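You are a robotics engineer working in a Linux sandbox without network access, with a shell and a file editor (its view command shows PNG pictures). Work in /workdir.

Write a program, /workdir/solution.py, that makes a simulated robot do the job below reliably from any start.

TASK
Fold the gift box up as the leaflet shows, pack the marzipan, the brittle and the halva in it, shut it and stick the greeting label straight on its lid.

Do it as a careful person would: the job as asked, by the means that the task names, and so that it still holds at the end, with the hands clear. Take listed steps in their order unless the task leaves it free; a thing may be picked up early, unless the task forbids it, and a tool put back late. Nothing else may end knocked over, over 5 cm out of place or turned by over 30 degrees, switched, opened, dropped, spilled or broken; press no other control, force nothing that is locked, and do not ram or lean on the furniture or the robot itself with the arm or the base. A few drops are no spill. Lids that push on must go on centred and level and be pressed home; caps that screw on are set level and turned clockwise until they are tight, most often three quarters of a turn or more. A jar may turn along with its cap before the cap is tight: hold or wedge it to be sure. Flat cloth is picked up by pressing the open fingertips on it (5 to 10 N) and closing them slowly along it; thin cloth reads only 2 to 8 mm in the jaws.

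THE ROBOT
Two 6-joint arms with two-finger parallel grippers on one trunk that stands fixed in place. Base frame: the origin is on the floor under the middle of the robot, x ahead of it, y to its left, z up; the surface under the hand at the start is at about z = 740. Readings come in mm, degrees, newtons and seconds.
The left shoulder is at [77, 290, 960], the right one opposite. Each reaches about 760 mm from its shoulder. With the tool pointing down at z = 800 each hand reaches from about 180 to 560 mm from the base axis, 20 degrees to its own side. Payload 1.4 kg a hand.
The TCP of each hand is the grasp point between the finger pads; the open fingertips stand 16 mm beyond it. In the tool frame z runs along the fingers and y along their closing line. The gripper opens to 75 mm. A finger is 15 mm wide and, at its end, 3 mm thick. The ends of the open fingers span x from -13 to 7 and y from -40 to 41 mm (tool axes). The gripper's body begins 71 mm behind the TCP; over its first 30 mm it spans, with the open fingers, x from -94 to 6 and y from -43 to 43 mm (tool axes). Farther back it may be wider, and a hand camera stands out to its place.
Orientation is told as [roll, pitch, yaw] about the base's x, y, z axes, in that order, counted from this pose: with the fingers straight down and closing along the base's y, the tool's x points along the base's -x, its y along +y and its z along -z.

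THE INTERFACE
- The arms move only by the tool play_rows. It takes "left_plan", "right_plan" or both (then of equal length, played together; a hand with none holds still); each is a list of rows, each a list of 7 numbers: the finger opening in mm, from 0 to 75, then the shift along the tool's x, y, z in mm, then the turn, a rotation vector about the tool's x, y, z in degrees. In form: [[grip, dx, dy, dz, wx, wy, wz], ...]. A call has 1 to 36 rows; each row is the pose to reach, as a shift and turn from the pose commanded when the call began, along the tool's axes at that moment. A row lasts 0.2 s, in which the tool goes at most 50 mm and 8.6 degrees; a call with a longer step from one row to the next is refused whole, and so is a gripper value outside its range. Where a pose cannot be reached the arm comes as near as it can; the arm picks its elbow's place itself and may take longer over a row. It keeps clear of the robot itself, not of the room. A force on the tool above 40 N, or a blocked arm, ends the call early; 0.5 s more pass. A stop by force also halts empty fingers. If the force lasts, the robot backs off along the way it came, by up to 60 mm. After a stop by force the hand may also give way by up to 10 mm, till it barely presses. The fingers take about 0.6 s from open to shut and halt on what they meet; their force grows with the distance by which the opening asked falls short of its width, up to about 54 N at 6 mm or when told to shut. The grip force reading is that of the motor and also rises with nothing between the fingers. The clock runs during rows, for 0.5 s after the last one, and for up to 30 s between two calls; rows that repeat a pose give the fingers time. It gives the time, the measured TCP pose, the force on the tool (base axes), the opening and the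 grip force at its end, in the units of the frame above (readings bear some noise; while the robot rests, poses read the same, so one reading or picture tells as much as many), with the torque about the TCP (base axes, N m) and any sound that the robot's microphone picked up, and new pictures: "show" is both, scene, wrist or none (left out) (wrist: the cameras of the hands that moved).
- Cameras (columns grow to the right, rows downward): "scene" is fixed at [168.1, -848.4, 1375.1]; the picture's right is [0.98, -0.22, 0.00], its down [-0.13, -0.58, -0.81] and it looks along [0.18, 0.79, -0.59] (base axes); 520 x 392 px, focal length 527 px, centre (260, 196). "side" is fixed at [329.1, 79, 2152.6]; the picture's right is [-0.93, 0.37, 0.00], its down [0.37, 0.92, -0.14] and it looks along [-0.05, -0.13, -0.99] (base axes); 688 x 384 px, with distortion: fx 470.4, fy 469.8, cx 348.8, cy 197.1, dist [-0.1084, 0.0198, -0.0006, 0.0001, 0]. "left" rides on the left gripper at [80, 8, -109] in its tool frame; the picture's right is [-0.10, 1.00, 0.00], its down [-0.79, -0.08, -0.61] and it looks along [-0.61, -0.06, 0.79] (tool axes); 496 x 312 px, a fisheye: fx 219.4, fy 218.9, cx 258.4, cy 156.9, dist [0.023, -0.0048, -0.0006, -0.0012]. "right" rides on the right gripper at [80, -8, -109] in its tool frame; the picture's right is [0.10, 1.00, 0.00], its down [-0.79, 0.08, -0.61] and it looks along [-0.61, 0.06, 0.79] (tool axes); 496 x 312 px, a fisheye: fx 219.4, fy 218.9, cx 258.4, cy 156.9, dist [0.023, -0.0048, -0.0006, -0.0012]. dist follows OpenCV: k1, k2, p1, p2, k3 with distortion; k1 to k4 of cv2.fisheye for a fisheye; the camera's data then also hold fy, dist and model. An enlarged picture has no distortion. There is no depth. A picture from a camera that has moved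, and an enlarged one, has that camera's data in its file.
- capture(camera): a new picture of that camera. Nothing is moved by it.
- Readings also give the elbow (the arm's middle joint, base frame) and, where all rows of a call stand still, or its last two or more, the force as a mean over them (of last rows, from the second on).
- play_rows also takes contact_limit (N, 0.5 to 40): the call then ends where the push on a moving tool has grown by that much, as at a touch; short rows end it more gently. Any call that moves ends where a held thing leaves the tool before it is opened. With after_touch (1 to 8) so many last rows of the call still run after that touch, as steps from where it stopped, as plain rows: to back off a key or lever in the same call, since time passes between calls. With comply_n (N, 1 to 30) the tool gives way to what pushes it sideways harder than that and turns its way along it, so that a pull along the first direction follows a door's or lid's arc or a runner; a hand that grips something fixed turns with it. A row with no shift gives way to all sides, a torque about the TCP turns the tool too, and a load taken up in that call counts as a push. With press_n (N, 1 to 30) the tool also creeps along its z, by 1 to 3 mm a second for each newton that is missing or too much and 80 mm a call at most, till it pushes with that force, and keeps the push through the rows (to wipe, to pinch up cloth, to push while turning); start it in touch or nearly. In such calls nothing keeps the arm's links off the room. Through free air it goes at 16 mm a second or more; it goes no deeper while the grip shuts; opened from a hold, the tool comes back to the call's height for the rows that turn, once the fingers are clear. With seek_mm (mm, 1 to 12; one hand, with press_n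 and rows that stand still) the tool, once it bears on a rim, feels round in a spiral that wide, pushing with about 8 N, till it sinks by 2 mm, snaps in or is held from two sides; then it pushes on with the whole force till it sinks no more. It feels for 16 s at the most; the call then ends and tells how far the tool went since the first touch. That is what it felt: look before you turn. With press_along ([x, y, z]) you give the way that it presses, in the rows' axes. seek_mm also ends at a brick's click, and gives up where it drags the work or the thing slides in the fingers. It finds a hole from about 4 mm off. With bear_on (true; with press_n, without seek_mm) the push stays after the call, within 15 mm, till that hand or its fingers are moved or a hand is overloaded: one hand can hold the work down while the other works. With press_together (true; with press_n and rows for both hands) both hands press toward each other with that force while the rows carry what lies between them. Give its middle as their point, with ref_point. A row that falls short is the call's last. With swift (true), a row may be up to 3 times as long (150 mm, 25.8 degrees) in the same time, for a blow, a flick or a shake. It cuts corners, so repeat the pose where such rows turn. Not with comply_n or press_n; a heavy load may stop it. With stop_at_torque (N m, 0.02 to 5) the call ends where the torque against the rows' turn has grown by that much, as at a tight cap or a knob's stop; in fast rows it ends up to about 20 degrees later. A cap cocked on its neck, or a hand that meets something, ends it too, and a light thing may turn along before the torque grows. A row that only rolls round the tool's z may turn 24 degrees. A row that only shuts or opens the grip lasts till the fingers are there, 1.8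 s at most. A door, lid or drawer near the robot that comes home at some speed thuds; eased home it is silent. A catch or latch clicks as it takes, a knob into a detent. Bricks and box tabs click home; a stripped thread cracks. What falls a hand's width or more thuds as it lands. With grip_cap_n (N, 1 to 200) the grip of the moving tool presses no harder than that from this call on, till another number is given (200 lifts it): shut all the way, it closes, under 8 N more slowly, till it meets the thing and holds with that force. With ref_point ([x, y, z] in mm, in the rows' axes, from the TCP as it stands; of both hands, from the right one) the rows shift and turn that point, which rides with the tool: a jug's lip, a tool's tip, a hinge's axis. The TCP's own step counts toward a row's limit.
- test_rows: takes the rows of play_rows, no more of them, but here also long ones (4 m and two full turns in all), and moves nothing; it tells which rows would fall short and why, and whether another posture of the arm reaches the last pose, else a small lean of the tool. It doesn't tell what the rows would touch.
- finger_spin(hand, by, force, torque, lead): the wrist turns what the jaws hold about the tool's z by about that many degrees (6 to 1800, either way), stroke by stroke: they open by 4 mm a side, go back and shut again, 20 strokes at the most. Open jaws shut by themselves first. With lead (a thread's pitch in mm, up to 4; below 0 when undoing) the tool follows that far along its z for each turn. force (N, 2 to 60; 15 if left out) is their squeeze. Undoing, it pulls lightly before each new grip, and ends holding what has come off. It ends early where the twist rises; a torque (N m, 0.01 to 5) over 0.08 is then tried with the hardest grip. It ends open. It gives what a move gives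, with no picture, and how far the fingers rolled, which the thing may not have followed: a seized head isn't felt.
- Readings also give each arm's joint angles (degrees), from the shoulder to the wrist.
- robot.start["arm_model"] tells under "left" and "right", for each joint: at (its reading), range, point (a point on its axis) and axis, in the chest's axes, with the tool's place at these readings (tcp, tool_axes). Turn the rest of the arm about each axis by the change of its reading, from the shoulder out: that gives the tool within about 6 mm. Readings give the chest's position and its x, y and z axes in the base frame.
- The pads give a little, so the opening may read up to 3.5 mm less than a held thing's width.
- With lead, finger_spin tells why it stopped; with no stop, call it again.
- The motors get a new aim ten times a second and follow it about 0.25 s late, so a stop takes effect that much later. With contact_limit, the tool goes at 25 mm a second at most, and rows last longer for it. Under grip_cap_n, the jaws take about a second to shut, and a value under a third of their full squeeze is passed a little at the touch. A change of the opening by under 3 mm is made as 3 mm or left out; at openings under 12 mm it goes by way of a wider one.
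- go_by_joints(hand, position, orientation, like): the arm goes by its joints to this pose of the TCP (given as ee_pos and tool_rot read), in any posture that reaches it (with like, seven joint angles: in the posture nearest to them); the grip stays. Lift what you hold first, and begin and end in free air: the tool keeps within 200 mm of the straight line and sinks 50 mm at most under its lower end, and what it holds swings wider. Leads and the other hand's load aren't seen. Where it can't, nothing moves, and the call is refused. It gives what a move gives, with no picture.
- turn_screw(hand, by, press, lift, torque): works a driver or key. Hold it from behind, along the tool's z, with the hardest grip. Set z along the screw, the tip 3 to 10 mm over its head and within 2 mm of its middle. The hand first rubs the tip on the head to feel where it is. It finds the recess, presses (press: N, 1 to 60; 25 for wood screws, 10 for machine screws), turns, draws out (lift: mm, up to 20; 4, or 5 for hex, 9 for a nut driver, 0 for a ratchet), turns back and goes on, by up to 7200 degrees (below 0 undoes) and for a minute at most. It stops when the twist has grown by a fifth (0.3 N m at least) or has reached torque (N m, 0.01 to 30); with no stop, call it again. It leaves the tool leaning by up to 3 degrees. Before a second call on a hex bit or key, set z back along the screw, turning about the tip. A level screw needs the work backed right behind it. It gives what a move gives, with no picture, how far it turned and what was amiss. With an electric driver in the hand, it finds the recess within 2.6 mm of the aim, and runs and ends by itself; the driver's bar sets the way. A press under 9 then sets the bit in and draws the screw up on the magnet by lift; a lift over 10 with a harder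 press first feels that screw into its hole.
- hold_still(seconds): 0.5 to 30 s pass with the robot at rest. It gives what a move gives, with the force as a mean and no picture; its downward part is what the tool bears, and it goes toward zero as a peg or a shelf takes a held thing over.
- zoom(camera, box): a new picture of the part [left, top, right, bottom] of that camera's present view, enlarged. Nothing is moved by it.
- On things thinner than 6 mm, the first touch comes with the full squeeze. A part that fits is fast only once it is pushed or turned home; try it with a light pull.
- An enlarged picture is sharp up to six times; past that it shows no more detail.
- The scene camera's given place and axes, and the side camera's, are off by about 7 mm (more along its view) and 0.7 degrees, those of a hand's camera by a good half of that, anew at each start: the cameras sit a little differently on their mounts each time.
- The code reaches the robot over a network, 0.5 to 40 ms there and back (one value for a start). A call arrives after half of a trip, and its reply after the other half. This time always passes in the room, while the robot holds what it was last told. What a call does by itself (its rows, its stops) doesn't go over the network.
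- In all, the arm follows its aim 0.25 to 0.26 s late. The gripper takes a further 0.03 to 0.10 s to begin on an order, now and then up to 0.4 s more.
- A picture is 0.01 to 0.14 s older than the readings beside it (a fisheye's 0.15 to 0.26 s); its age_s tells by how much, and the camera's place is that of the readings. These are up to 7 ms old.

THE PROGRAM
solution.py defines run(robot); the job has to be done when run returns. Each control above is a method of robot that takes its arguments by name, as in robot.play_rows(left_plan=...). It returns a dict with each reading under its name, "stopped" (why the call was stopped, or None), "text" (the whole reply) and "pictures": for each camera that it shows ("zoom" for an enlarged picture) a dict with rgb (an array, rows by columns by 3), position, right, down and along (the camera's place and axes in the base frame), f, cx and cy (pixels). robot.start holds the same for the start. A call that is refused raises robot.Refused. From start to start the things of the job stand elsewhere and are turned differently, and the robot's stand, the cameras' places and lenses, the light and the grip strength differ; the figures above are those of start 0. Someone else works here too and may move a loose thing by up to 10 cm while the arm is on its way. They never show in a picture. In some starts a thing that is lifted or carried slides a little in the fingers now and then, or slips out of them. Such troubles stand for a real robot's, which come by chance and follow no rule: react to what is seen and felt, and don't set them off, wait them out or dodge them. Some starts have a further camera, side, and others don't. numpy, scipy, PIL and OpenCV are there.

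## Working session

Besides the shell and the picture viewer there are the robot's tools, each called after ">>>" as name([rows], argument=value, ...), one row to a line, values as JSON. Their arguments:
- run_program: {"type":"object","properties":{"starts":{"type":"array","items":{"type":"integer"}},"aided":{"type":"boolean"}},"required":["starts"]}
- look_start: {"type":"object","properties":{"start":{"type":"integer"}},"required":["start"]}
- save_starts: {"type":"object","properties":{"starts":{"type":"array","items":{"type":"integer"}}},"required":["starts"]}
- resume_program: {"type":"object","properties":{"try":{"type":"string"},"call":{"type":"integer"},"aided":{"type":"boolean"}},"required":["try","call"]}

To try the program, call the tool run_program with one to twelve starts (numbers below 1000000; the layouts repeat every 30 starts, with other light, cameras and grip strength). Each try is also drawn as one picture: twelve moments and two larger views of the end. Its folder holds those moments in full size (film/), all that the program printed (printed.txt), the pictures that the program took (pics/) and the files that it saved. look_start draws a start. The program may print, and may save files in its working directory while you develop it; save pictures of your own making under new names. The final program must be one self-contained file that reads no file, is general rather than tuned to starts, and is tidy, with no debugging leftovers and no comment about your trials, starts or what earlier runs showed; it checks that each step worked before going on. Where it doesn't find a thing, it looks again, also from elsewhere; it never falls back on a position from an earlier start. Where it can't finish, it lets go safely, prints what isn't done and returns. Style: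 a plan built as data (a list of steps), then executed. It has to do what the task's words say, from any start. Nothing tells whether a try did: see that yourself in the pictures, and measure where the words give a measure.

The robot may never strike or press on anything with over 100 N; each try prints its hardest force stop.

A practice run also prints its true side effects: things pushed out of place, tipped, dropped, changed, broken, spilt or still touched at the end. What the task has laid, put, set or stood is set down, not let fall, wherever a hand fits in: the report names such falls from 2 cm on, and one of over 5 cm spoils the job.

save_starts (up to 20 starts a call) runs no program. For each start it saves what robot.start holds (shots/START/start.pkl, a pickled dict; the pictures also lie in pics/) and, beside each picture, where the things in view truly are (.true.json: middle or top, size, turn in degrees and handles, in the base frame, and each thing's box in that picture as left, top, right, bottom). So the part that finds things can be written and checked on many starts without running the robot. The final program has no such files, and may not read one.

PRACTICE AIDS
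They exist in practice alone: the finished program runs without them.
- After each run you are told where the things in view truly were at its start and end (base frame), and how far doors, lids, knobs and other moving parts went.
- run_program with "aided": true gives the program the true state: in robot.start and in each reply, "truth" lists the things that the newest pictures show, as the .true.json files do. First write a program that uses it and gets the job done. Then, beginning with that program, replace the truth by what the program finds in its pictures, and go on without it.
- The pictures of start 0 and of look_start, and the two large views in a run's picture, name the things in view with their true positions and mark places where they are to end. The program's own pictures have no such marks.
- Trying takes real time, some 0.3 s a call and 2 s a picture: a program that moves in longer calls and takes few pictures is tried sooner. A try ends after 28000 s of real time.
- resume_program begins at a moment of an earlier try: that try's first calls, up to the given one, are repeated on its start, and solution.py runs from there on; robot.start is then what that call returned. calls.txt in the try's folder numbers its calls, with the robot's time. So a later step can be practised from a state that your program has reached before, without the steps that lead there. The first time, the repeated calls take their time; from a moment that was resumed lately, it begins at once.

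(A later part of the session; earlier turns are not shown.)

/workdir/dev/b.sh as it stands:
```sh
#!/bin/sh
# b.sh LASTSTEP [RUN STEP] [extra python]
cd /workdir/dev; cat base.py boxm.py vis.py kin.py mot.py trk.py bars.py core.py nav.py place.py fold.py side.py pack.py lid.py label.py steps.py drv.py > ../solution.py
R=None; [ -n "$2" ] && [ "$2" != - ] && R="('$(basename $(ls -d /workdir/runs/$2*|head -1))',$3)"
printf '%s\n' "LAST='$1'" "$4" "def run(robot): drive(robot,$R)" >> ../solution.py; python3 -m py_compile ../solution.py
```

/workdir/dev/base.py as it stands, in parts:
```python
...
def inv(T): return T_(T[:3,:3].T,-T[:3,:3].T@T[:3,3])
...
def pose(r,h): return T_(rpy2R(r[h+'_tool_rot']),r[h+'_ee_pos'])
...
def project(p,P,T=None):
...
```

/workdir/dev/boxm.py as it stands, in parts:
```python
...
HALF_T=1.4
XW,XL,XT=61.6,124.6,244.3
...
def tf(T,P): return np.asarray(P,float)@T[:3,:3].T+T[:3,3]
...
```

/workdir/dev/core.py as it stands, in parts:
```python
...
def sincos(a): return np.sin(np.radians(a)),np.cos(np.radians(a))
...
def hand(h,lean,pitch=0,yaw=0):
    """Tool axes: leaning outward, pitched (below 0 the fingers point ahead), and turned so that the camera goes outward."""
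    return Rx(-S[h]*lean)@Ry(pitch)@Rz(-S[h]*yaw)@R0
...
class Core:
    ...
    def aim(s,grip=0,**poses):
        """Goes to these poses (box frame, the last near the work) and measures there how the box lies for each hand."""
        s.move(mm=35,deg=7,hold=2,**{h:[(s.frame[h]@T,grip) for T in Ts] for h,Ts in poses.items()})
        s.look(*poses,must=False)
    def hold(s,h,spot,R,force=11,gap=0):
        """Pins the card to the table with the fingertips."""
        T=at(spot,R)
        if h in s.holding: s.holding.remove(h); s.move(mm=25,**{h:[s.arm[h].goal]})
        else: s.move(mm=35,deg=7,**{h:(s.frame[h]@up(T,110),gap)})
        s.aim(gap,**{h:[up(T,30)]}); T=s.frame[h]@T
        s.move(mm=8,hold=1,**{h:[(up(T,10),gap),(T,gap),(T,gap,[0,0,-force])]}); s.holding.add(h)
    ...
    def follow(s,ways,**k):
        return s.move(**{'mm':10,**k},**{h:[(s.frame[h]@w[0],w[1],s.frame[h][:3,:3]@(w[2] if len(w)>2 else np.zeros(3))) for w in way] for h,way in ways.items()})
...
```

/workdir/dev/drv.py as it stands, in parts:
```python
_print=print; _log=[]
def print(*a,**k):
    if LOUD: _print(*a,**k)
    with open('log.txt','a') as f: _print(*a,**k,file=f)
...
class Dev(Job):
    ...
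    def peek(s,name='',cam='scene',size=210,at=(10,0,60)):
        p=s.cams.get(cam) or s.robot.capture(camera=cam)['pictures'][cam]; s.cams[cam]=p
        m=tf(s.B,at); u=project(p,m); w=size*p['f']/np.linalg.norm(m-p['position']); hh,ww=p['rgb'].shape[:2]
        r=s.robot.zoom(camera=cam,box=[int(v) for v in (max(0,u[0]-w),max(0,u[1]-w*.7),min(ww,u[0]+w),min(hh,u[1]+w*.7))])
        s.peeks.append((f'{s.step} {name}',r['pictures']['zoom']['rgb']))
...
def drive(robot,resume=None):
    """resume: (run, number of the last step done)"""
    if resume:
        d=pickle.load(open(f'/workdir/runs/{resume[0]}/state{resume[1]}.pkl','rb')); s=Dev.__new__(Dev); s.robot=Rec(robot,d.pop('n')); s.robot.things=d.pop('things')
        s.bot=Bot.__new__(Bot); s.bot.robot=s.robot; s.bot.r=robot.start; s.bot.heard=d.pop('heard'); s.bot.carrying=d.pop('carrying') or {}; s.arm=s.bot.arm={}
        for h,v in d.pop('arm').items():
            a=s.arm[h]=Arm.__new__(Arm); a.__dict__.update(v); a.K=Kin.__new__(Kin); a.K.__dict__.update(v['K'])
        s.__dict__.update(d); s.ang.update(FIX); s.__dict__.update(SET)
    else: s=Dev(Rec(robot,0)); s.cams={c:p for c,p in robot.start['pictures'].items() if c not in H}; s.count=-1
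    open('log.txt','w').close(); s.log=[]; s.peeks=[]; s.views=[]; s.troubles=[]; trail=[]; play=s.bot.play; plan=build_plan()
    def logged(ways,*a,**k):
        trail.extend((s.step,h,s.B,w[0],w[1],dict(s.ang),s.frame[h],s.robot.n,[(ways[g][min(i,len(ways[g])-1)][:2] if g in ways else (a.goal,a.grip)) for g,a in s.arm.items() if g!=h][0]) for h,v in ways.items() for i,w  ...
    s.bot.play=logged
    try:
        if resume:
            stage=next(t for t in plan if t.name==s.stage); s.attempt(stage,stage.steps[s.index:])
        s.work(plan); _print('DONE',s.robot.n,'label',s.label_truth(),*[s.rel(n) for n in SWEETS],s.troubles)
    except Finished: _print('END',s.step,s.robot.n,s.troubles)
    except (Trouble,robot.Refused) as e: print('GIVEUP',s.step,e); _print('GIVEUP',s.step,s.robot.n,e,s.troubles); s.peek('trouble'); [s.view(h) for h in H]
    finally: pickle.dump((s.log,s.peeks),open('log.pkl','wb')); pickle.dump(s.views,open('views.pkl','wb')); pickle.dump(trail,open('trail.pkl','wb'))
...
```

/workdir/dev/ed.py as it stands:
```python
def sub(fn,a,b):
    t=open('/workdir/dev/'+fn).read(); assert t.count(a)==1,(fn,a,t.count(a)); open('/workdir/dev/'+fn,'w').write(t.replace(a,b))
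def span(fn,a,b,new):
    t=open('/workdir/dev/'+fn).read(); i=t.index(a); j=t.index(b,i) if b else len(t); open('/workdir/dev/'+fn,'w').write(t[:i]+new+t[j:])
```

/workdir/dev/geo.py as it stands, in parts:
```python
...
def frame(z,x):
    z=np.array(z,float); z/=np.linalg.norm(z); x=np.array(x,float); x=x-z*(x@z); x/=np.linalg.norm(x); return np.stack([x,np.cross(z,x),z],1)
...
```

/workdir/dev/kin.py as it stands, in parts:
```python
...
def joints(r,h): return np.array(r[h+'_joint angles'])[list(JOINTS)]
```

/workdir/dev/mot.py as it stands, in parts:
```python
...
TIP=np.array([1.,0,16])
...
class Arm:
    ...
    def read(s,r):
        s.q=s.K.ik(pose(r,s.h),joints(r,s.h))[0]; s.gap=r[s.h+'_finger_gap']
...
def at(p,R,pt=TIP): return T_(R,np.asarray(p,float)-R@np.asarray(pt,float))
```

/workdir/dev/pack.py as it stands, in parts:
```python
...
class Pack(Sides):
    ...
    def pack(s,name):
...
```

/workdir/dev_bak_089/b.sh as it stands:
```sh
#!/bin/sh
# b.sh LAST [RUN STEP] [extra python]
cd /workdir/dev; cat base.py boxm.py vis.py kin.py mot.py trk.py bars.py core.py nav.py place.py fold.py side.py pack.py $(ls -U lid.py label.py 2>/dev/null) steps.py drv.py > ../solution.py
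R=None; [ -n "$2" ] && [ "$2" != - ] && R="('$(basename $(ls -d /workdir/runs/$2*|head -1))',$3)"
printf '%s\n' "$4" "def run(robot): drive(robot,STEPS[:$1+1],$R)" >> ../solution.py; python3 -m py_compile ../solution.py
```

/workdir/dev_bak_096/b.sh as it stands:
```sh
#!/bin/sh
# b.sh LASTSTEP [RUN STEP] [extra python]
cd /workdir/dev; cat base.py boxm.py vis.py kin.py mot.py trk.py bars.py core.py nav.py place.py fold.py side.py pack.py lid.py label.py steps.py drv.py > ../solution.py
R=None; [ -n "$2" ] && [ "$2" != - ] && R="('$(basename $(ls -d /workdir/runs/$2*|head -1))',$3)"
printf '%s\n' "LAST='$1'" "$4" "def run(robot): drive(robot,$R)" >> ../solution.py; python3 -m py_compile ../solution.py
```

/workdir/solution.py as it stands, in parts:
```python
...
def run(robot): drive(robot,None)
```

```bash
cd /workdir; dev/b.sh lift_front 114_start2 6 "MAXT=0; TSTEP='7'; TRACE=(3,'front'); TPEEK=dict(size=75,at=(-110,-50,15),cam='scene'); VERBOSE=1"; cat dev/sh2.py; cat dev/trk.py
```

```text
exec(open('/workdir/dev/lib.py').read())
import os
def getrun(a): return sorted(glob.glob('/workdir/runs/*'),key=os.path.getmtime)[-1] if a=='-' else glob.glob(f'/workdir/runs/{a}*')[0]
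def views_of(e): return [View(p,C,[(*e['hands'][h],h==c) for h in H],pv[:3,3],er[[0,3]]) for c,(p,C,pv,er) in zip(e['hs'],e['views'])]
if __name__=='__main__':
    log,peeks=pickle.load(open(getrun(sys.argv[1])+'/log.pkl','rb')); ims=[]; W=int(os.environ.get('W',400))
    for a in sys.argv[2:]:
        if a[0]=='p':
            for i in (eval(f'[{a[1:]}]') if a[1:] else range(len(peeks))): ims.append((f'p{i} {peeks[i][0]}',(255*(peeks[i][1]/255.)**.7).astype(np.uint8)))
        else:
            for i in eval(f'[{a}]'):
                e=log[i]
                for v,E in zip(views_of(e),e['shifts']): ims.append((f"{i} {e['step']}",draw_edges(v,E@e['B'],e['ang'],max(1,W/496))))
    out=[]
    for n,a in ims:
        a=cv2.resize(a,(W,int(a.shape[0]*W/a.shape[1])),interpolation=cv2.INTER_AREA); cv2.putText(a,n,(3,14),0,.5,(255,255,0),1,cv2.LINE_AA); out.append(a)
    save('a.png',tile(out,min(len(out),int(os.environ.get('N',4)))))
NAMES=list(PANELS)
HULL={n:cv2.convexHull(p['poly'].astype(np.float32),clockwise=False)[:,0].astype(float) for n,p in PANELS.items()}
def half_planes(poly):
    d=np.roll(poly,-1,0)-poly; n=np.c_[d[:,1],-d[:,0]]/np.linalg.norm(d,axis=1)[:,None]
    return n,(n*poly).sum(1)
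SIDES={n:half_planes(p) for n,p in HULL.items()}
def outside(name,P):
    n,c=SIDES[name]; return (P[...,:2]@n.T-c).max(-1)
def rims(step=3.):
    rows=[]
    for k,(name,p) in enumerate(PANELS.items()):
        for a,b in zip(p['poly'],np.roll(p['poly'],-1,0)):
            L=np.linalg.norm(b-a)
            if L<6: continue
            d=(b-a)/L; n=np.array([d[1],-d[0]])
            for t in np.linspace(2.5,L-2.5,max(1,int(L/step))):
                q=a+d*t
                if abs(q[1])>227 and 19<abs(q[0])<45: continue
                joint=[max(k,j) for j,o in enumerate(NAMES) if (PANELS[o]['parent']==name or p['parent']==o) and outside(o,q+n)<0]
                rows.append([*q,0,*n,0,k,joint[0] if joint else -1])
    rows=np.array(rows); return rows[:,:3],rows[:,3:6],rows[:,6].astype(int),rows[:,7].astype(int)
RIM,RIM_OUT,RIM_PANEL,RIM_HINGE=rims()
def stack(B,ang):
    F=frames(ang); return B@np.array([F[n] for n in NAMES])
def carry(F,P,k): return np.einsum('nij,nj->ni',F[k,:3,:3],P)+F[k,:3,3]
def first_hit(F,eye,P,own):
    """how far along each ray from the eye through P (1 at P) it first meets a panel other than its own"""
    best=np.full(len(P),np.inf)
    for k,name in enumerate(NAMES):
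        o=(eye-F[k,:3,3])@F[k,:3,:3]; d=(P-eye)@F[k,:3,:3]
        t=(np.sign(o[2])*HALF_T-o[2])/np.where(np.abs(d[:,2])<1e-9,1e-9,d[:,2])
        best=np.where((t>0)&(t<best)&(own!=k)&(outside(name,o+t[:,None]*d)<0),t,best)
    return best
def corners(a,b): return np.array(np.meshgrid(*zip(a,b))).reshape(3,-1).T.astype(float)
def hand_parts(gap):
    plate=np.array([(6,0,16),(-5,0,16),(6,3.5,16),(6,8,-12),(-35,0,-15),(6,24,-50),(-55,0,-30),(6,0,-66)])
    root=np.array([(6,0,-30),(-55,0,-30),(-94,0,-43),(-94,0,-66),(6,24,-66),(6,24,-50),(-94,8,-66)])
    fingers=[(part+[0,gap/2,0])*[1,s,1] for part in (plate,root) for s in (1,-1)]
    return fingers+[corners((-94,-43,-90),(6,43,-66)),corners((-76,-32,-260),(-12,32,-90)),corners((76,-20,-135),(104,20,-107))]
def hand_mask(p,C,hands):
    mask=np.zeros(p['rgb'].shape[:2],np.uint8)
    for T,gap,own in hands:
        for part in hand_parts(gap)[:5 if own else 7]:
            P=tf(T,np.vstack([part,(part[:,None]+part[None]).reshape(-1,3)/2])); d=P-C[:3,3]
            P=P[d@C[:3,2]>.1*np.linalg.norm(d,axis=1)]
            if len(P)>2:
                hull=cv2.convexHull(project(p,P,C).astype(np.int32)); cv2.fillConvexPoly(mask,hull,1); cv2.polylines(mask,[hull],True,1,7 if own else 17)
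    return mask
class View:
    """A picture, prepared for finding the card in it. error: spread of the camera's place about pivot (mm, degrees)."""
    def __init__(s,p,C,hands=(),pivot=None,error=(4,1.2)):
        s.p,s.C,s.eye=p,C,C[:3,3]
        s.pivot=T_(np.eye(3),s.eye if pivot is None else pivot); s.error=np.repeat(error,3).astype(float)
        a=s.smooth=cv2.GaussianBlur(p["rgb"].astype(np.float32),(0,0),.8)
        s.green=np.log((a[...,1]+6)/(a[...,0]+6)); s.diff=a[...,1]-a[...,0]; s.light=np.log(a[...,1]+10)
        rows,cols=np.indices(a.shape[:2])
        s.free=1.-hand_mask(p,C,hands).astype(np.float32)
        if p.get('model')=='fisheye': s.free[np.hypot(cols-p['cx'],rows-p['cy'])>236]=0
    def px(s,P): return project(s.p,P,s.C)
    def shift(s,x): return s.pivot@delta(x)@inv(s.pivot)
    def edges(s,F,ang,which=None):
        """The rim points that should show: place on the panel, panel, pixel, outward normal, and whether card lies beyond."""
        fold=np.array([ang.get(n,0.) for n in NAMES]+[0])[RIM_HINGE]
        use=(RIM_HINGE<0)|(fold>30)
        if which is not None: use&=np.isin(RIM_PANEL,which)
        k,N,fold,cut=RIM_PANEL[use],RIM_OUT[use],fold[use],RIM_HINGE[use]<0
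        side=np.sign(np.einsum('nj,nj->n',s.eye-F[k,:3,3],F[k,:3,2]))
        L=RIM[use]+side[:,None]*[0,0,HALF_T]-N*(np.where(side>0,1.1,-.5)*HALF_T*np.tan(np.radians(np.minimum(fold,140))/2))[:,None]
        P=carry(F,L,k); u=s.px(P); far=np.linalg.norm(P-s.eye,axis=1)
        t=s.px(carry(F,L+np.cross([0,0,1],N),k))-u; n=np.c_[t[:,1],-t[:,0]]/(np.linalg.norm(t,axis=1)[:,None]+1e-9)
        scale=((s.px(carry(F,L+N,k))-u)*n).sum(1); n*=np.sign(scale)[:,None]; scale=np.abs(scale)
        band=((s.px(carry(F,L-side[:,None]*[0,0,2*HALF_T],k))-u)*n).sum(1)
        ok=(scale>.12)&((P-s.eye)@s.C[:3,2]>.2*far)&(sample(s.free,u[:,None])[:,0]>.99)&((1-first_hit(F,s.eye,P,k))*far<2.5)
        beyond=first_hit(F,s.eye,carry(F,L+N*(3/np.maximum(scale,.3))[:,None],k),k)
        card=np.isfinite(beyond)&~(cut&(band>1.2))
        ok&=~(card&cut&((beyond-1)*far<6))
        return L[ok],k[ok],u[ok],n[ok],card[ok]
    def response(s,u,n,card,reach):
        """How much each place along the normals looks like the card's edge."""
        t=np.arange(-reach-2,reach+2.1,.5); pts=u[:,None]+t[None,:,None]*n[:,None]
        g,l,free,d=(sample(m,pts) for m in (s.green,s.light,s.free,s.diff))
        colour=np.clip((g[:,:-8]-.08)/.1,0,1)*np.clip((g[:,:-8]-np.minimum(g[:,6:-2],g[:,8:])-.06)/.12,0,1)
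        colour*=np.clip((d[:,2:-6]-d[:,6:-2])/np.maximum(d[:,:-8],3),0,None)
        shade=np.clip((np.minimum(g[:,:-8],g[:,8:])-.08)/.1,0,1)*np.abs(l[:,2:-6]-l[:,6:-2])*2.5
        return t[4:-4],np.nan_to_num(np.where(card[:,None],np.maximum(colour,shade),colour)*free[:,:-8]*free[:,8:])
    def score(s,F,ang,which=None,reach=2):
        """Rim points that lie on an edge count for the model, the others against it."""
        L,k,u,n,card=s.edges(F,ang,which)
        if len(u)==0: return 0.
        t,r=s.response(u,n,card,reach)
        return float(((np.minimum(r/.4,1)*np.exp(-.5*(t/reach)**2)).max(1)-np.where(card,.2,.4)).sum())
def family(name):
    ks=[]
    for k,n in enumerate(NAMES):
        if n==name or (PANELS[n]['parent'] and NAMES.index(PANELS[n]['parent']) in ks): ks.append(k)
    return ks
def planar(x,y,yaw,z=0.): return T_(Rz(yaw),[x,y,z])
def side_angles(outer,angle,fold):
    """The three hinges of a side flap, with its outer wall at an angle and the rest folded over by 0 to 90."""
    top=np.interp(fold,(0,65,90),(0,25,90))
    return {outer:angle,'top'+outer[-1]:top,'inner'+outer[-1]:2*fold-top}
class Fit:
    """The box's pose and hinge angles, and for each view the shift by which that camera sees it displaced."""
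    def __init__(s,views,B,ang):
        s.views,s.B,s.ang=views,B,dict(ang); s.shifts=[np.eye(4)]*len(views); s.errors=np.zeros((len(views),6))
        s.count=0; s.share=0.; s.sigma={}; s.seen={}
    def score(s,ang=None,which=None,reach=2):
        ang=ang or s.ang; F=stack(s.B,ang)
        return sum(v.score(E@F,ang,which,reach) for v,E in zip(s.views,s.shifts))
    def scan(s,name,low,high):
        """Tries a hinge over its range and keeps the angle that the pictures bear out best."""
        tries=[{name:a} for a in np.arange(low,high+1,3.)]
        if name.startswith('outer'): tries=[side_angles(name,a,fold) for a in np.arange(low,high+1,6.) for fold in (0,9,18,30,42,54,66,78,90)]
        s.ang.update(max(tries,key=lambda t:s.score(s.ang|t,family(name),3)-.02*abs(t[name]-s.ang[name])))
    def refine(s,spread,moved=(10,10,3),reaches=(14,8,5,3,2.5)):
        """Moves the model onto the edges in view. spread: how far off each hinge may be; moved: likewise the box."""
        free=list(spread); m=3+6*len(s.views); B,ang=s.B,s.ang
        x=np.r_[np.zeros(3),s.errors.ravel(),np.zeros(len(free))]
        prior=1/np.concatenate([moved,*[v.error for v in s.views],[spread[n] for n in free]])
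        def state(x): return B@planar(*x[:3]),{**ang,**{n:ang.get(n,0.)+d for n,d in zip(free,x[m:])}},[v.shift(e) for v,e in zip(s.views,x[3:m].reshape(-1,6))]
        for reach in reaches:
            s.B,s.ang,s.shifts=state(x); F=stack(s.B,s.ang); found=[]; tally=[]
            for v,E in zip(s.views,s.shifts):
                L,k,u,n,card=v.edges(E@F,s.ang); off=top=np.zeros(0)
                if len(u):
                    t,r=v.response(u,n,card,reach); off,top=peak(r*np.exp(-.5*(t/reach)**2),t)
                ok=top>.12; found.append((L[ok],k[ok],(u+off[:,None]*n)[ok],n[ok],np.where(card,.6,1)[ok]))
                tally.append(np.c_[k,card,ok&(np.abs(off)<1.3)])
            if sum(len(f[0]) for f in found)<20: return s
            def misses(x):
                B,ang,shifts=state(x); F=stack(B,ang)
                return np.concatenate([((v.px(carry(E@F,L,k))-goal)*n).sum(1)*w for v,E,(L,k,goal,n,w) in zip(s.views,shifts,found)])
            x,_,A=robust_fit(misses,x,max(.6,reach/4),2,prior*2)
        s.B,s.ang,s.shifts=state(x); s.errors=x[3:m].reshape(-1,6); k,card,good=np.vstack(tally).T
        s.count=int(good.sum()); s.share=good[card==0].sum()/max(1,(card==0).sum())
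        s.sigma=dict(zip(free,2*np.sqrt(np.diag(np.linalg.inv(A)))[m:])); s.seen={n:int(good[k==j].sum()) for j,n in enumerate(NAMES)}
        return s
    def sound(s): return s.count>60 and s.share>.62
def inner_points(step=22.):
    P,k=[],[]
    for j,name in enumerate(NAMES):
        low,high=HULL[name].min(0)+7,HULL[name].max(0)-7
        grid=np.array([(x,y,0) for x in np.linspace(low[0],high[0],int((high[0]-low[0])/step)+2) for y in np.linspace(low[1],high[1],int(max(0,high[1]-low[1])/step)+2)])
        grid=grid[outside(name,grid)<-5]; P.append(grid); k+=[j]*len(grid)
    return np.vstack(P),np.array(k)
INNER,INNER_PANEL=inner_points()
def search(views,B,ang,shift,turn,keep=4):
    """The poses within shift (mm) and turn (degrees) of B at which the model covers the most green, best first."""
    F=stack(np.eye(4),ang); cut=np.flatnonzero(RIM_HINGE<0)[::5]
    inner=carry(F,INNER,INNER_PANEL); ring=carry(F,RIM[cut]+16*RIM_OUT[cut],RIM_PANEL[cut])
    steps=np.arange(-shift,shift+1,12.); grid=np.array([(x,y,0) for x in steps for y in steps]); turns=np.arange(-turn,turn+1,5.)
    total=np.zeros((len(turns),len(grid)))
    for v in views:
        clear=ring[np.isinf(first_hit(F,tf(inv(B),v.eye),ring,-1))]; P=np.vstack([inner,clear])
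        weight=np.r_[np.ones(len(inner)),-.7*np.ones(len(clear))]; evidence=cv2.blur(np.clip(v.green/.2,-1,1)*v.free,(5,5))
        for j,a in enumerate(turns):
            W=tf(B@planar(0,0,a),P)+grid[:,None]; ahead=(W-v.eye)@v.C[:3,2]>10
            total[j]+=(np.nan_to_num(sample(evidence,v.px(W)))*ahead)@weight
    out=[]
    for _ in range(keep):
        j,i=np.unravel_index(np.argmax(total),total.shape); out.append(planar(*grid[i,:2],0)@B@planar(0,0,turns[j]))
        total[np.ix_(np.abs(turns-turns[j])<8,np.linalg.norm(grid-grid[i],axis=1)<20)]=-np.inf
    return out
```

>>> resume_program(try="114_start2", call=74, aided=true)

```text
start 2: the program ran to its end; ended at 222 s after 154 calls; force stops 0; side effects: eid box is still touched; picture: runs/115_start2/film.png
truly, at the start (base frame, mm): gift box middle [274.0, 2.0, 741.0], turned -118.0 degrees; marzipan middle [409.0, 416.0, 757.0], turned -167.0 degrees; gift box inside top [278.0, 1.0, 743.0], turned -118.0 degrees; brittle middle [433.0, 337.0, 756.0], turned -163.0 degrees; halva middle [457.0, 259.0, 757.0], turned -159.0 degrees; greeting label middle [330.0, -393.0, 815.0], turned -87.0 degrees; gift box right outer wall middle [214.0, -113.0, 741.0], turned to 0.0 degrees (shut 90.0, open 0.0); gift box back wall middle [357.0, -41.0, 741.0], turned to -0.0 degrees (shut 90.0, open 0.0); gift box right back ear middle [298.0, -149.0, 741.0], turned to 0.0 degrees (shut 90.0, open 0.0); gift box front wall middle [192.0, 46.0, 741.0], turned to 0.0 degrees (shut 90.0, open 0.0); gift box right wall top middle [197.0, -144.0, 741.0], turned to 0.0 degrees (shut 90.0, open 0.0); gift box right front ear middle [136.0, -63.0, 741.0], turned to -0.0 degrees (shut 90.0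, open 0.0); gift box right inner wall middle [181.0, -174.0, 741.0], turned to 0.0 degrees (shut 90.0, open 0.0); gift box left inner wall middle [367.0, 179.0, 741.0], turned to 0.0 degrees (shut 90.0, open 0.0); gift box left front ear middle [250.0, 153.0, 741.0], turned to -0.0 degrees (shut 90.0, open 0.0); gift box left outer wall middle [335.0, 117.0, 741.0], turned to 0.0 degrees (shut 90.0, open 0.0)
truly, at the end (base frame, mm): gift box middle [400.0, -70.0, 741.0], turned -96.0 degrees; marzipan middle [409.0, 416.0, 757.0], turned -167.0 degrees; gift box inside top [404.0, -71.0, 743.0], turned -96.0 degrees; brittle middle [433.0, 337.0, 756.0], turned -163.0 degrees; halva middle [457.0, 259.0, 757.0], turned -159.0 degrees; greeting label middle [330.0, -393.0, 815.0], turned -87.0 degrees; gift box back wall middle [468.0, -78.0, 773.0], turned to 78.4 degrees (shut 90.0, open 0.0); gift box front wall middle [308.0, -60.0, 742.0], turned to 0.9 degrees (shut 90.0, open 0.0); gift box right front ear middle [296.0, -182.0, 742.0], turned to 1.0 degrees (shut 90.0, open 0.0); gift box left outer wall middle [414.0, 59.0, 742.0], turned to 0.0 degrees (shut 90.0, open 0.0); gift box left back ear middle [475.0, 44.0, 772.0], turned to 12.3 degrees (shut 90.0, open 0.0); gift box lid middle [486.0, -80.0, 862.0], turned to -0.0 degrees (shut 90.0, open 0.0); gift box left wall top middle [418.0, 94.0, 742.0], turned to 0.2 degrees (shut 90.0, open 0.0); gift box left front ear middle [322.0, 61.0, 742.0], turned to 1.0 degrees (shut 90.0, open 0.0); gift box left lid wing middle [498.0, 30.0, 863.0], turned to 0.1 degrees (shut 90.0, open 0.0); gift box right back ear middle [452.0, -199.0, 772.0], turned to 4.4 degrees (shut 90.0, open 0.0)
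truly, parts that move: gift box right outer wall turns from 90 (shut) to 0 (open) degrees: 0 at the start, 0 to 2.1 on the way, 0.1 at the end; gift box back wall turns from 90 (shut) to 0 (open) degrees: -0 at the start, -0 to 138.9 on the way, 78.4 at the end; gift box right back ear turns from 90 (shut) to 0 (open) degrees: 0 at the start, 0 to 58.6 on the way, 4.4 at the end; gift box front wall turns from 90 (shut) to 0 (open) degrees: 0 at the start, 0 to 1.8 on the way, 0.9 at the end; gift box right wall top turns from 90 (shut) to 0 (open) degrees: 0 at the start, 0 to 1 on the way, 1 at the end; gift box right front ear turns from 90 (shut) to 0 (open) degrees: -0 at the start, -0 to 1 on the way, 1 at the end; gift box right inner wall turns from 90 (shut) to 0 (open) degrees: 0 at the start, 0 to 1.3 on the way, 1.1 at the end; gift box left inner wall turns from 90 (shut) to 0 (open) degrees: 0 at the start, 0 to 0.1 on the way, 0.1 at the end
END 8recover 228 ['7lift_front@225']
```

```bash
cd /workdir; cat runs/115_start2/log.txt | cut -c1-150 | head -40; W=330 N=5 python3 dev/sh2.py 115 p0,1,2,3,4,5,6,7,8,9
```

```text
  look#0 l 294 0.82 d3,2,1 -0,-1,1
  look#1 r 135 0.66 d4,4,1 2,3,1
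   floor -0.3
    0 399,-69,-6,0  front=1 -126,-56,-2 e1,2,-0 F-0,2,22 F-12,-4,3
    3 399,-70,-6,0  front=2 -124,-57,-1 e2,1,1 F0,3,22 F-1,3,-3
    6 399,-70,-6,0  front=0 -100,-44,24 e24,14,11 F0,3,23 F0,2,-2
    9 399,-70,-6,0  front=0 -90,-41,40 e28,17,12 F0,3,23 F3,3,-2
    12 399,-70,-6,0  front=0 -86,-41,49 e26,17,13 F-1,3,22 F-1,-0,-3
  look#2 r 133 0.68 d5,6,1 1,1,-0
   floor 0.0
    0 399,-70,-6,0  front=0 -124,-57,-1 e2,1,-0 F0,3,22 F-12,-3,4
    3 399,-70,-6,0  front=1 -123,-58,-0 e3,0,1 F0,4,23 F-1,2,-2
    6 399,-70,-6,0  front=1 -97,-44,24 e27,14,10 F1,2,22 F2,2,-3
    9 399,-70,-6,0  front=1 -92,-41,40 e27,17,12 F-0,2,23 F3,3,-3
    12 399,-70,-6,0  front=1 -86,-40,49 e27,18,12 F-0,3,22 F-1,-0,-4
  look#3 r 134 0.68 d5,7,1 0,0,-0
   floor 0.4
    0 399,-70,-6,0  front=1 -125,-56,-1 e2,2,-0 F0,4,22 F-11,-3,4
    3 399,-70,-6,0  front=1 -123,-57,-1 e3,1,1 F0,3,22 F-2,1,-3
    6 399,-70,-6,0  front=1 -96,-44,26 e28,14,12 F0,3,22 F3,2,-3
    9 399,-70,-6,0  front=1 -91,-41,43 e27,17,14 F0,4,23 F4,2,-1
    12 399,-70,-6,0  front=1 -87,-40,49 e26,18,11 F0,3,23 F-1,-0,-4
  look#4 r 134 0.67 d6,7,1 0,0,-0
   floor 0.5
    0 400,-70,-6,0  front=0 -125,-55,-1 e2,3,-0 F1,3,21 F-13,-3,2
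    3 400,-70,-6,0  front=1 -123,-56,-0 e3,2,1 F-1,4,21 F-0,2,-4
    6 400,-70,-6,0  front=1 -95,-43,26 e29,15,12 F-0,4,22 F4,4,-2
    9 400,-70,-6,0  front=1 -90,-41,41 e28,17,13 F0,4,22 F4,2,-3
    12 400,-70,-6,0  front=1 -86,-41,49 e26,17,12 F0,3,23 F-1,-0,-5
  look#5 r 132 0.68 d11,1,-0 -5,4,0
   floor -0.2
    0 400,-70,-6,0  front=1 -124,-56,-1 e2,2,-0 F-1,3,22 F-10,-4,3
    3 400,-70,-6,0  front=1 -123,-57,-1 e3,1,1 F-0,3,22 F-0,2,-2
    6 400,-70,-6,0  front=1 -98,-46,22 e26,12,9 F0,3,22 F2,2,-3
    9 400,-70,-6,0  front=1 -91,-42,39 e27,16,13 F0,3,22 F4,3,-2
    12 400,-70,-6,0  front=1 -87,-43,47 e26,15,12 F0,3,23 F-1,-0,-5
  look#6 r 126 0.48 d15,9,-2 -6,-5,0
fold the front wall up: the box is not to be made out
```

View /workdir/v/a.png

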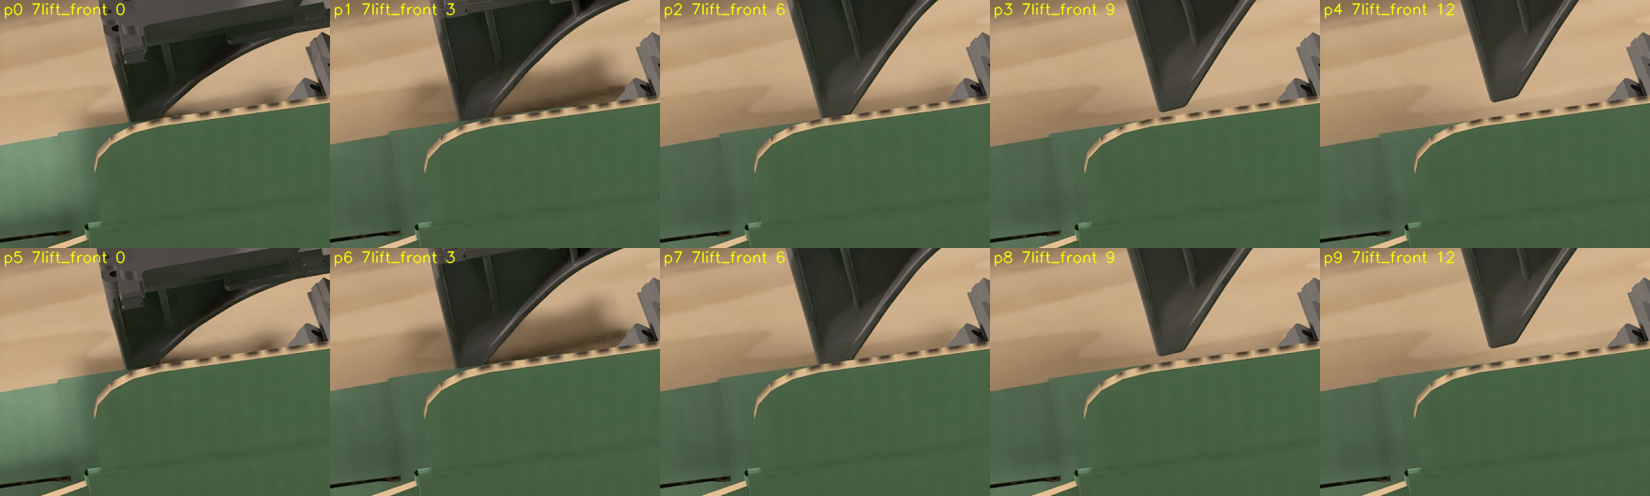

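```bash
cd /workdir; python3 - <<'E'
exec(open('/workdir/dev/ed.py').read())
sub('drv.py',"""        m=tf(s.B,at); u=project(p,m);""","""        if cam in H: p=s.robot.capture(camera=cam)['pictures'][cam]; s.cams.pop(cam)
        m=tf(s.B,at) if cam not in H else tf(pose(s.bot.r,cam),TIP); u=project(p,m);""")
E
dev/b.sh lift_front 114_start2 6 "MAXT=0; TSTEP='7'; TRACE=(1,'front'); TPEEK=dict(size=28,cam='right'); VERBOSE=1
_w=Dev.wait
def w(s,t): raise Finished
Dev.wait=w"
```

```text
(no output)
```

>>> resume_program(try="114_start2", call=74, aided=true)

```text
start 2: the program ran to its end; ended at 167 s after 125 calls; force stops 0; side effects: eid box is still touched; picture: runs/116_start2/film.png
truly, at the start (base frame, mm): gift box middle [274.0, 2.0, 741.0], turned -118.0 degrees; marzipan middle [409.0, 416.0, 757.0], turned -167.0 degrees; gift box inside top [278.0, 1.0, 743.0], turned -118.0 degrees; brittle middle [433.0, 337.0, 756.0], turned -163.0 degrees; halva middle [457.0, 259.0, 757.0], turned -159.0 degrees; greeting label middle [330.0, -393.0, 815.0], turned -87.0 degrees; gift box right outer wall middle [214.0, -113.0, 741.0], turned to 0.0 degrees (shut 90.0, open 0.0); gift box back wall middle [357.0, -41.0, 741.0], turned to -0.0 degrees (shut 90.0, open 0.0); gift box right back ear middle [298.0, -149.0, 741.0], turned to 0.0 degrees (shut 90.0, open 0.0); gift box front wall middle [192.0, 46.0, 741.0], turned to 0.0 degrees (shut 90.0, open 0.0); gift box right wall top middle [197.0, -144.0, 741.0], turned to 0.0 degrees (shut 90.0, open 0.0); gift box right front ear middle [136.0, -63.0, 741.0], turned to -0.0 degrees (shut 90.0, open 0.0); gift box right inner wall middle [181.0, -174.0, 741.0], turned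 to 0.0 degrees (shut 90.0, open 0.0); gift box left inner wall middle [367.0, 179.0, 741.0], turned to 0.0 degrees (shut 90.0, open 0.0); gift box left front ear middle [250.0, 153.0, 741.0], turned to -0.0 degrees (shut 90.0, open 0.0); gift box left outer wall middle [335.0, 117.0, 741.0], turned to 0.0 degrees (shut 90.0, open 0.0)
truly, at the end (base frame, mm): gift box middle [399.0, -70.0, 741.0], turned -96.0 degrees; marzipan middle [409.0, 416.0, 757.0], turned -167.0 degrees; gift box inside top [403.0, -70.0, 743.0], turned -96.0 degrees; brittle middle [433.0, 337.0, 756.0], turned -163.0 degrees; halva middle [457.0, 259.0, 757.0], turned -159.0 degrees; greeting label middle [330.0, -393.0, 815.0], turned -87.0 degrees; gift box back wall middle [466.0, -77.0, 773.0], turned to 78.9 degrees (shut 90.0, open 0.0); gift box front wall middle [307.0, -59.0, 741.0], turned to 0.0 degrees (shut 90.0, open 0.0); gift box right front ear middle [295.0, -181.0, 742.0], turned to 1.0 degrees (shut 90.0, open 0.0); gift box left back ear middle [474.0, 45.0, 772.0], turned to 12.3 degrees (shut 90.0, open 0.0); gift box left outer wall middle [414.0, 60.0, 742.0], turned to 0.1 degrees (shut 90.0, open 0.0); gift box lid middle [484.0, -79.0, 862.0], turned to 0.0 degrees (shut 90.0, open 0.0); gift box left wall top middle [417.0, 94.0, 742.0], turned to 0.2 degrees (shut 90.0, open 0.0); gift box right outer wall middle [385.0, -199.0, 741.0], turned to 0.0 degrees (shut 90.0, open 0.0); gift box left front ear middle [322.0, 62.0, 742.0], turned to 1.1 degrees (shut 90.0, open 0.0); gift box left lid wing middle [496.0, 31.0, 863.0], turned to 0.1 degrees (shut 90.0, open 0.0)
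truly, parts that move: gift box right outer wall turns from 90 (shut) to 0 (open) degrees: 0 at the start, 0 to 0 on the way, 0 at the end; gift box back wall turns from 90 (shut) to 0 (open) degrees: -0 at the start, -0 to 79.2 on the way, 78.9 at the end; gift box right back ear turns from 90 (shut) to 0 (open) degrees: 0 at the start, 0 to 4.3 on the way, 4.3 at the end; gift box front wall turns from 90 (shut) to 0 (open) degrees: 0 at the start, 0 to 9.3 on the way, 0 at the end; gift box right wall top turns from 90 (shut) to 0 (open) degrees: 0 at the start, 0 to 1 on the way, 1 at the end; gift box right front ear turns from 90 (shut) to 0 (open) degrees: -0 at the start, -0 to 1 on the way, 1 at the end; gift box right inner wall turns from 90 (shut) to 0 (open) degrees: 0 at the start, 0 to 1.1 on the way, 1.1 at the end; gift box left inner wall turns from 90 (shut) to 0 (open) degrees: 0 at the start, 0 to 0.1 on the way, 0.1 at the end
END 7lift_front 199 []
```

```bash
cd /workdir; cat runs/116_start2/log.txt | cut -c1-150 | head -18; W=400 N=4 python3 dev/sh2.py 116 p2,4,5,6,7,8,9,10
```

```text
  look#0 l 324 0.84 d3,-0,1 -0,-1,1
  look#1 r 147 0.75 d5,2,0 2,5,0
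    0 399,-69,-6,0  front=1 -136,-57,11 e1,0,-0 F1,2,23 F-3,-4,2
    1 399,-69,-6,0  front=1 -140,-60,-1 e-3,-2,1 F0,3,23 F-1,0,8
    2 399,-69,-6,0  front=1 -141,-61,-1 e-4,-3,1 F-0,3,22 F-5,-3,9
   floor -0.2
    0 399,-69,-6,0  front=1 -138,-60,-1 e-3,-2,-0 F-0,3,24 F-7,-3,7
    1 399,-69,-6,0  front=1 -126,-57,-1 e0,1,-0 F-0,2,22 F-10,-2,5
    2 399,-69,-6,0  front=1 -126,-57,-2 e1,1,-1 F0,3,21 F-4,3,2
    3 399,-70,-6,0  front=2 -124,-58,-1 e2,0,1 F-1,3,23 F-2,2,0
    4 399,-70,-6,0  front=2 -124,-58,-1 e2,0,1 F-0,3,22 F-1,4,-2
    5 399,-70,-6,0  front=2 -124,-58,-1 e2,-0,1 F0,2,23 F-1,4,-2
    6 399,-70,-6,0  front=4 -124,-57,2 e1,1,-1 F0,4,23 F-1,3,-4
    7 399,-70,-6,0  front=9 -123,-56,8 e2,1,-1 F-0,3,23 F-0,3,-5
    8 399,-70,-6,0  front=0 -101,-47,22 e23,11,9 F-1,3,24 F0,1,-4
    9 399,-70,-6,0  front=0 -99,-44,28 e24,14,9 F-1,2,22 F1,0,-2
    10 399,-70,-6,0  front=0 -98,-42,32 e23,16,9 F-0,2,24 F3,2,-3
    11 399,-70,-6,0  front=0 -95,-40,38 e23,18,10 F1,3,22 F3,2,-2
```

View /workdir/v/a.png

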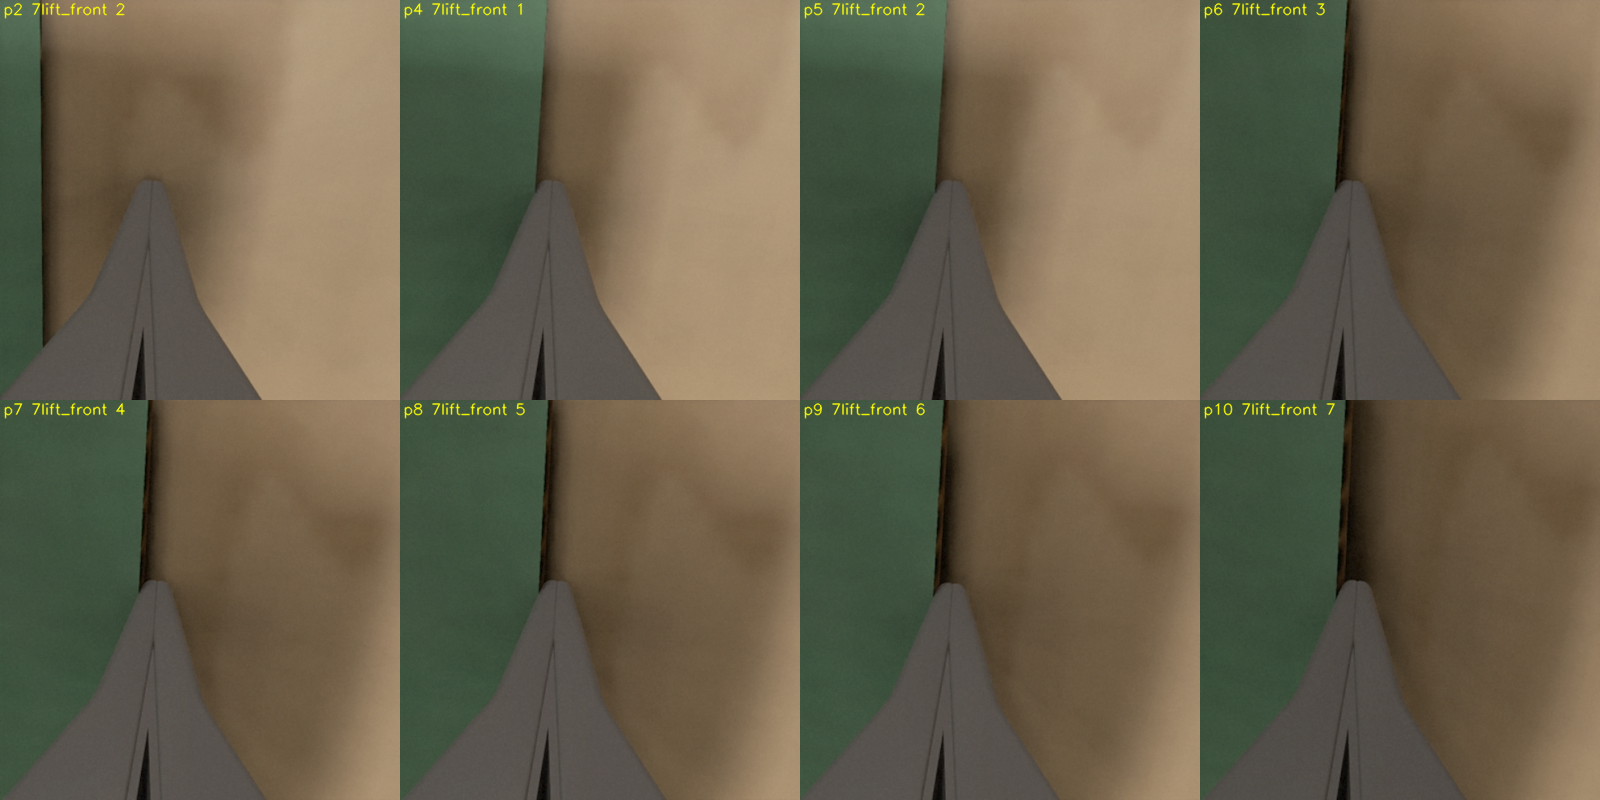

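```bash
cd /workdir; python3 - <<'E'
exec(open('/workdir/dev/ed.py').read())
sub('drv.py',"""        d=pickle.load(open(f'/workdir/runs/{resume[0]}/state{resume[1]}.pkl','rb')); s=""","""        import glob
        def off(f):
            a=pickle.load(open(f,'rb'))['arm']; return sum(np.abs(a[h]['q']-joints(robot.start,h)).sum() for h in H)
        f=min((f for r in resume.split(',') for f in glob.glob(f'/workdir/runs/{r}*/state*.pkl')),key=lambda f:(round(off(f),1),-int(f.split('state')[-1][:-4])))
        if off(f)>2: _print('NO STATE',f,off(f)); return
        d=pickle.load(open(f,'rb')); s=""")
E
cat > dev/b.sh <<'E'
#!/bin/sh
# b.sh LASTSTEP [RUNS|-] [extra python]
cd /workdir/dev; cat base.py boxm.py vis.py kin.py mot.py trk.py bars.py core.py nav.py place.py fold.py side.py pack.py lid.py label.py steps.py drv.py > ../solution.py
R=None; [ -n "$2" ] && [ "$2" != - ] && R="'$2'"
printf '%s\n' "LAST='$1'" "$3" "def run(robot): drive(robot,$R)" >> ../solution.py; python3 -m py_compile ../solution.py
E
grep -h "crease_back @" runs/114_start{2,4,6,12,28}/log.txt | cut -c1-60; grep -n "b.sh" dev/*.py | cut -c1-200
cat > dev/x1.py <<'E'
def lf(s):
    h='right'; s.hold('left',(20,16,HALF_T),hand('left',41,-5,90),16)
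    def mk(gap):
        c=[1,gap/2,15] if gap else [1,-3.3,15]
        return c,lambda r,z,f=0,fz=0,pitch=3,y=-58:(at([-XW-r,y,z],hand(h,4,pitch,90),c),gap,[f,.2*f,-fz])
    c,pad=mk(0); s.aim(right=[pad(72,90,y=-110)[0],pad(72,28)[0]])
    for gap,p0,p1,N,mm in ((0,3,-10,6,6),(0,3,3,6,6),(0,-4,-4,6,6),(0,3,-10,3,6),(0,3,-10,6,2),(50,-6,-6,6,6),(50,-6,-6,3,6),(50,-6,-14,6,6),(30,-10,-10,6,6),(30,-10,-10,4,2)):
        c,pad=mk(gap); out=[]
        for _ in range(2):
            s.follow({h:[pad(70,12,0,0,p0),pad(70,-1.5,0,0,p0),pad(70,-1.5,0,2,p0)]},hold=1); fl=max(-3,tf(inv(s.frame[h])@s.arm[h].pose(),c)[2])
            way=[pad(68,fl,2,2,p0),pad(61.4,fl,N*.7,2,p0),pad(61.4,fl,N,2,p0),pad(61.4,fl,N,2,p1),pad(61.4,fl,N,0,p1)]
            way+=[pad(62.4*sincos(a)[1]-1,fl+62.4*sincos(a)[0],N,0,p1) for a in (5,10,15)]
            s.follow({h:way},mm=mm,hold=5); p=tf(inv(s.frame[h])@s.arm[h].pose(),c); out.append(f'x{p[0]:.0f} z{p[2]:.0f}')
            s.robot.capture(camera=h); out.append(f"front={s.robot.fresh.get('front',-1):.0f}")
            s.follow({h:[pad(64,20,0,0,p1),pad(74,20,0,0,p0)]})
        print(gap,p0,p1,N,mm,*out)
    raise Finished
Dev.lift_front=lf
E
dev/b.sh lift_front 114 "$(cat dev/x1.py)"
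```

```text
6 crease_back @ 74 399,-69,-6,0 BACK=79 earBL=12 earBR=4
6 crease_back @ 89 370,-111,11,0 BACK=79 earBL=7
6 crease_back @ 80 404,55,3,0 BACK=79 earBR=12
6 crease_back @ 94 370,-47,-2,0 BACK=78 earBL=6 earBR=4
6 crease_back @ 81 390,61,14,0 BACK=78 earBL=6 earBR=11
```

>>> resume_program(try="114_start2", call=74, aided=true)

```text
start 2: the program ran to its end; ended at 290 s after 86 calls; force stops 0; side effects: eid box is still touched; picture: runs/117_start2/film.png
truly, at the start (base frame, mm): gift box middle [274.0, 2.0, 741.0], turned -118.0 degrees; marzipan middle [409.0, 416.0, 757.0], turned -167.0 degrees; gift box inside top [278.0, 1.0, 743.0], turned -118.0 degrees; brittle middle [433.0, 337.0, 756.0], turned -163.0 degrees; halva middle [457.0, 259.0, 757.0], turned -159.0 degrees; greeting label middle [330.0, -393.0, 815.0], turned -87.0 degrees; gift box right outer wall middle [214.0, -113.0, 741.0], turned to 0.0 degrees (shut 90.0, open 0.0); gift box back wall middle [357.0, -41.0, 741.0], turned to -0.0 degrees (shut 90.0, open 0.0); gift box right back ear middle [298.0, -149.0, 741.0], turned to 0.0 degrees (shut 90.0, open 0.0); gift box front wall middle [192.0, 46.0, 741.0], turned to 0.0 degrees (shut 90.0, open 0.0); gift box right wall top middle [197.0, -144.0, 741.0], turned to 0.0 degrees (shut 90.0, open 0.0); gift box right front ear middle [136.0, -63.0, 741.0], turned to -0.0 degrees (shut 90.0, open 0.0); gift box right inner wall middle [181.0, -174.0, 741.0], turned to 0.0 degrees (shut 90.0, open 0.0); gift box left inner wall middle [367.0, 179.0, 741.0], turned to 0.0 degrees (shut 90.0, open 0.0); gift box left front ear middle [250.0, 153.0, 741.0], turned to -0.0 degrees (shut 90.0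, open 0.0); gift box left outer wall middle [335.0, 117.0, 741.0], turned to 0.0 degrees (shut 90.0, open 0.0)
truly, at the end (base frame, mm): gift box middle [404.0, -72.0, 741.0], turned -96.0 degrees; marzipan middle [409.0, 416.0, 757.0], turned -167.0 degrees; gift box inside top [408.0, -72.0, 743.0], turned -96.0 degrees; brittle middle [433.0, 337.0, 756.0], turned -163.0 degrees; halva middle [457.0, 259.0, 757.0], turned -159.0 degrees; greeting label middle [330.0, -393.0, 815.0], turned -87.0 degrees; gift box back wall middle [473.0, -78.0, 772.0], turned to 76.2 degrees (shut 90.0, open 0.0); gift box front wall middle [312.0, -63.0, 742.0], turned to 0.6 degrees (shut 90.0, open 0.0); gift box right front ear middle [301.0, -185.0, 742.0], turned to 0.8 degrees (shut 90.0, open 0.0); gift box left outer wall middle [417.0, 58.0, 742.0], turned to 0.2 degrees (shut 90.0, open 0.0); gift box left back ear middle [479.0, 43.0, 772.0], turned to 12.3 degrees (shut 90.0, open 0.0); gift box lid middle [495.0, -80.0, 861.0], turned to 0.0 degrees (shut 90.0, open 0.0); gift box left wall top middle [420.0, 92.0, 742.0], turned to 0.1 degrees (shut 90.0, open 0.0); gift box left front ear middle [325.0, 59.0, 742.0], turned to 0.9 degrees (shut 90.0, open 0.0); gift box right outer wall middle [392.0, -201.0, 742.0], turned to 0.2 degrees (shut 90.0, open 0.0); gift box left lid wing middle [505.0, 29.0, 862.0], turned to 0.1 degrees (shut 90.0, open 0.0)
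truly, parts that move: gift box right outer wall turns from 90 (shut) to 0 (open) degrees: 0 at the start, 0 to 0.2 on the way, 0.2 at the end; gift box back wall turns from 90 (shut) to 0 (open) degrees: -0 at the start, -0 to 79.2 on the way, 76.2 at the end; gift box right back ear turns from 90 (shut) to 0 (open) degrees: 0 at the start, 0 to 4.5 on the way, 4.5 at the end; gift box front wall turns from 90 (shut) to 0 (open) degrees: 0 at the start, 0 to 1.3 on the way, 0.6 at the end; gift box right wall top turns from 90 (shut) to 0 (open) degrees: 0 at the start, 0 to 1 on the way, 1 at the end; gift box right front ear turns from 90 (shut) to 0 (open) degrees: -0 at the start, -0 to 1 on the way, 0.8 at the end; gift box right inner wall turns from 90 (shut) to 0 (open) degrees: 0 at the start, 0 to 1.1 on the way, 1.1 at the end; gift box left inner wall turns from 90 (shut) to 0 (open) degrees: 0 at the start, 0 to 0.1 on the way, 0.1 at the end
END 7lift_front 160 []
```

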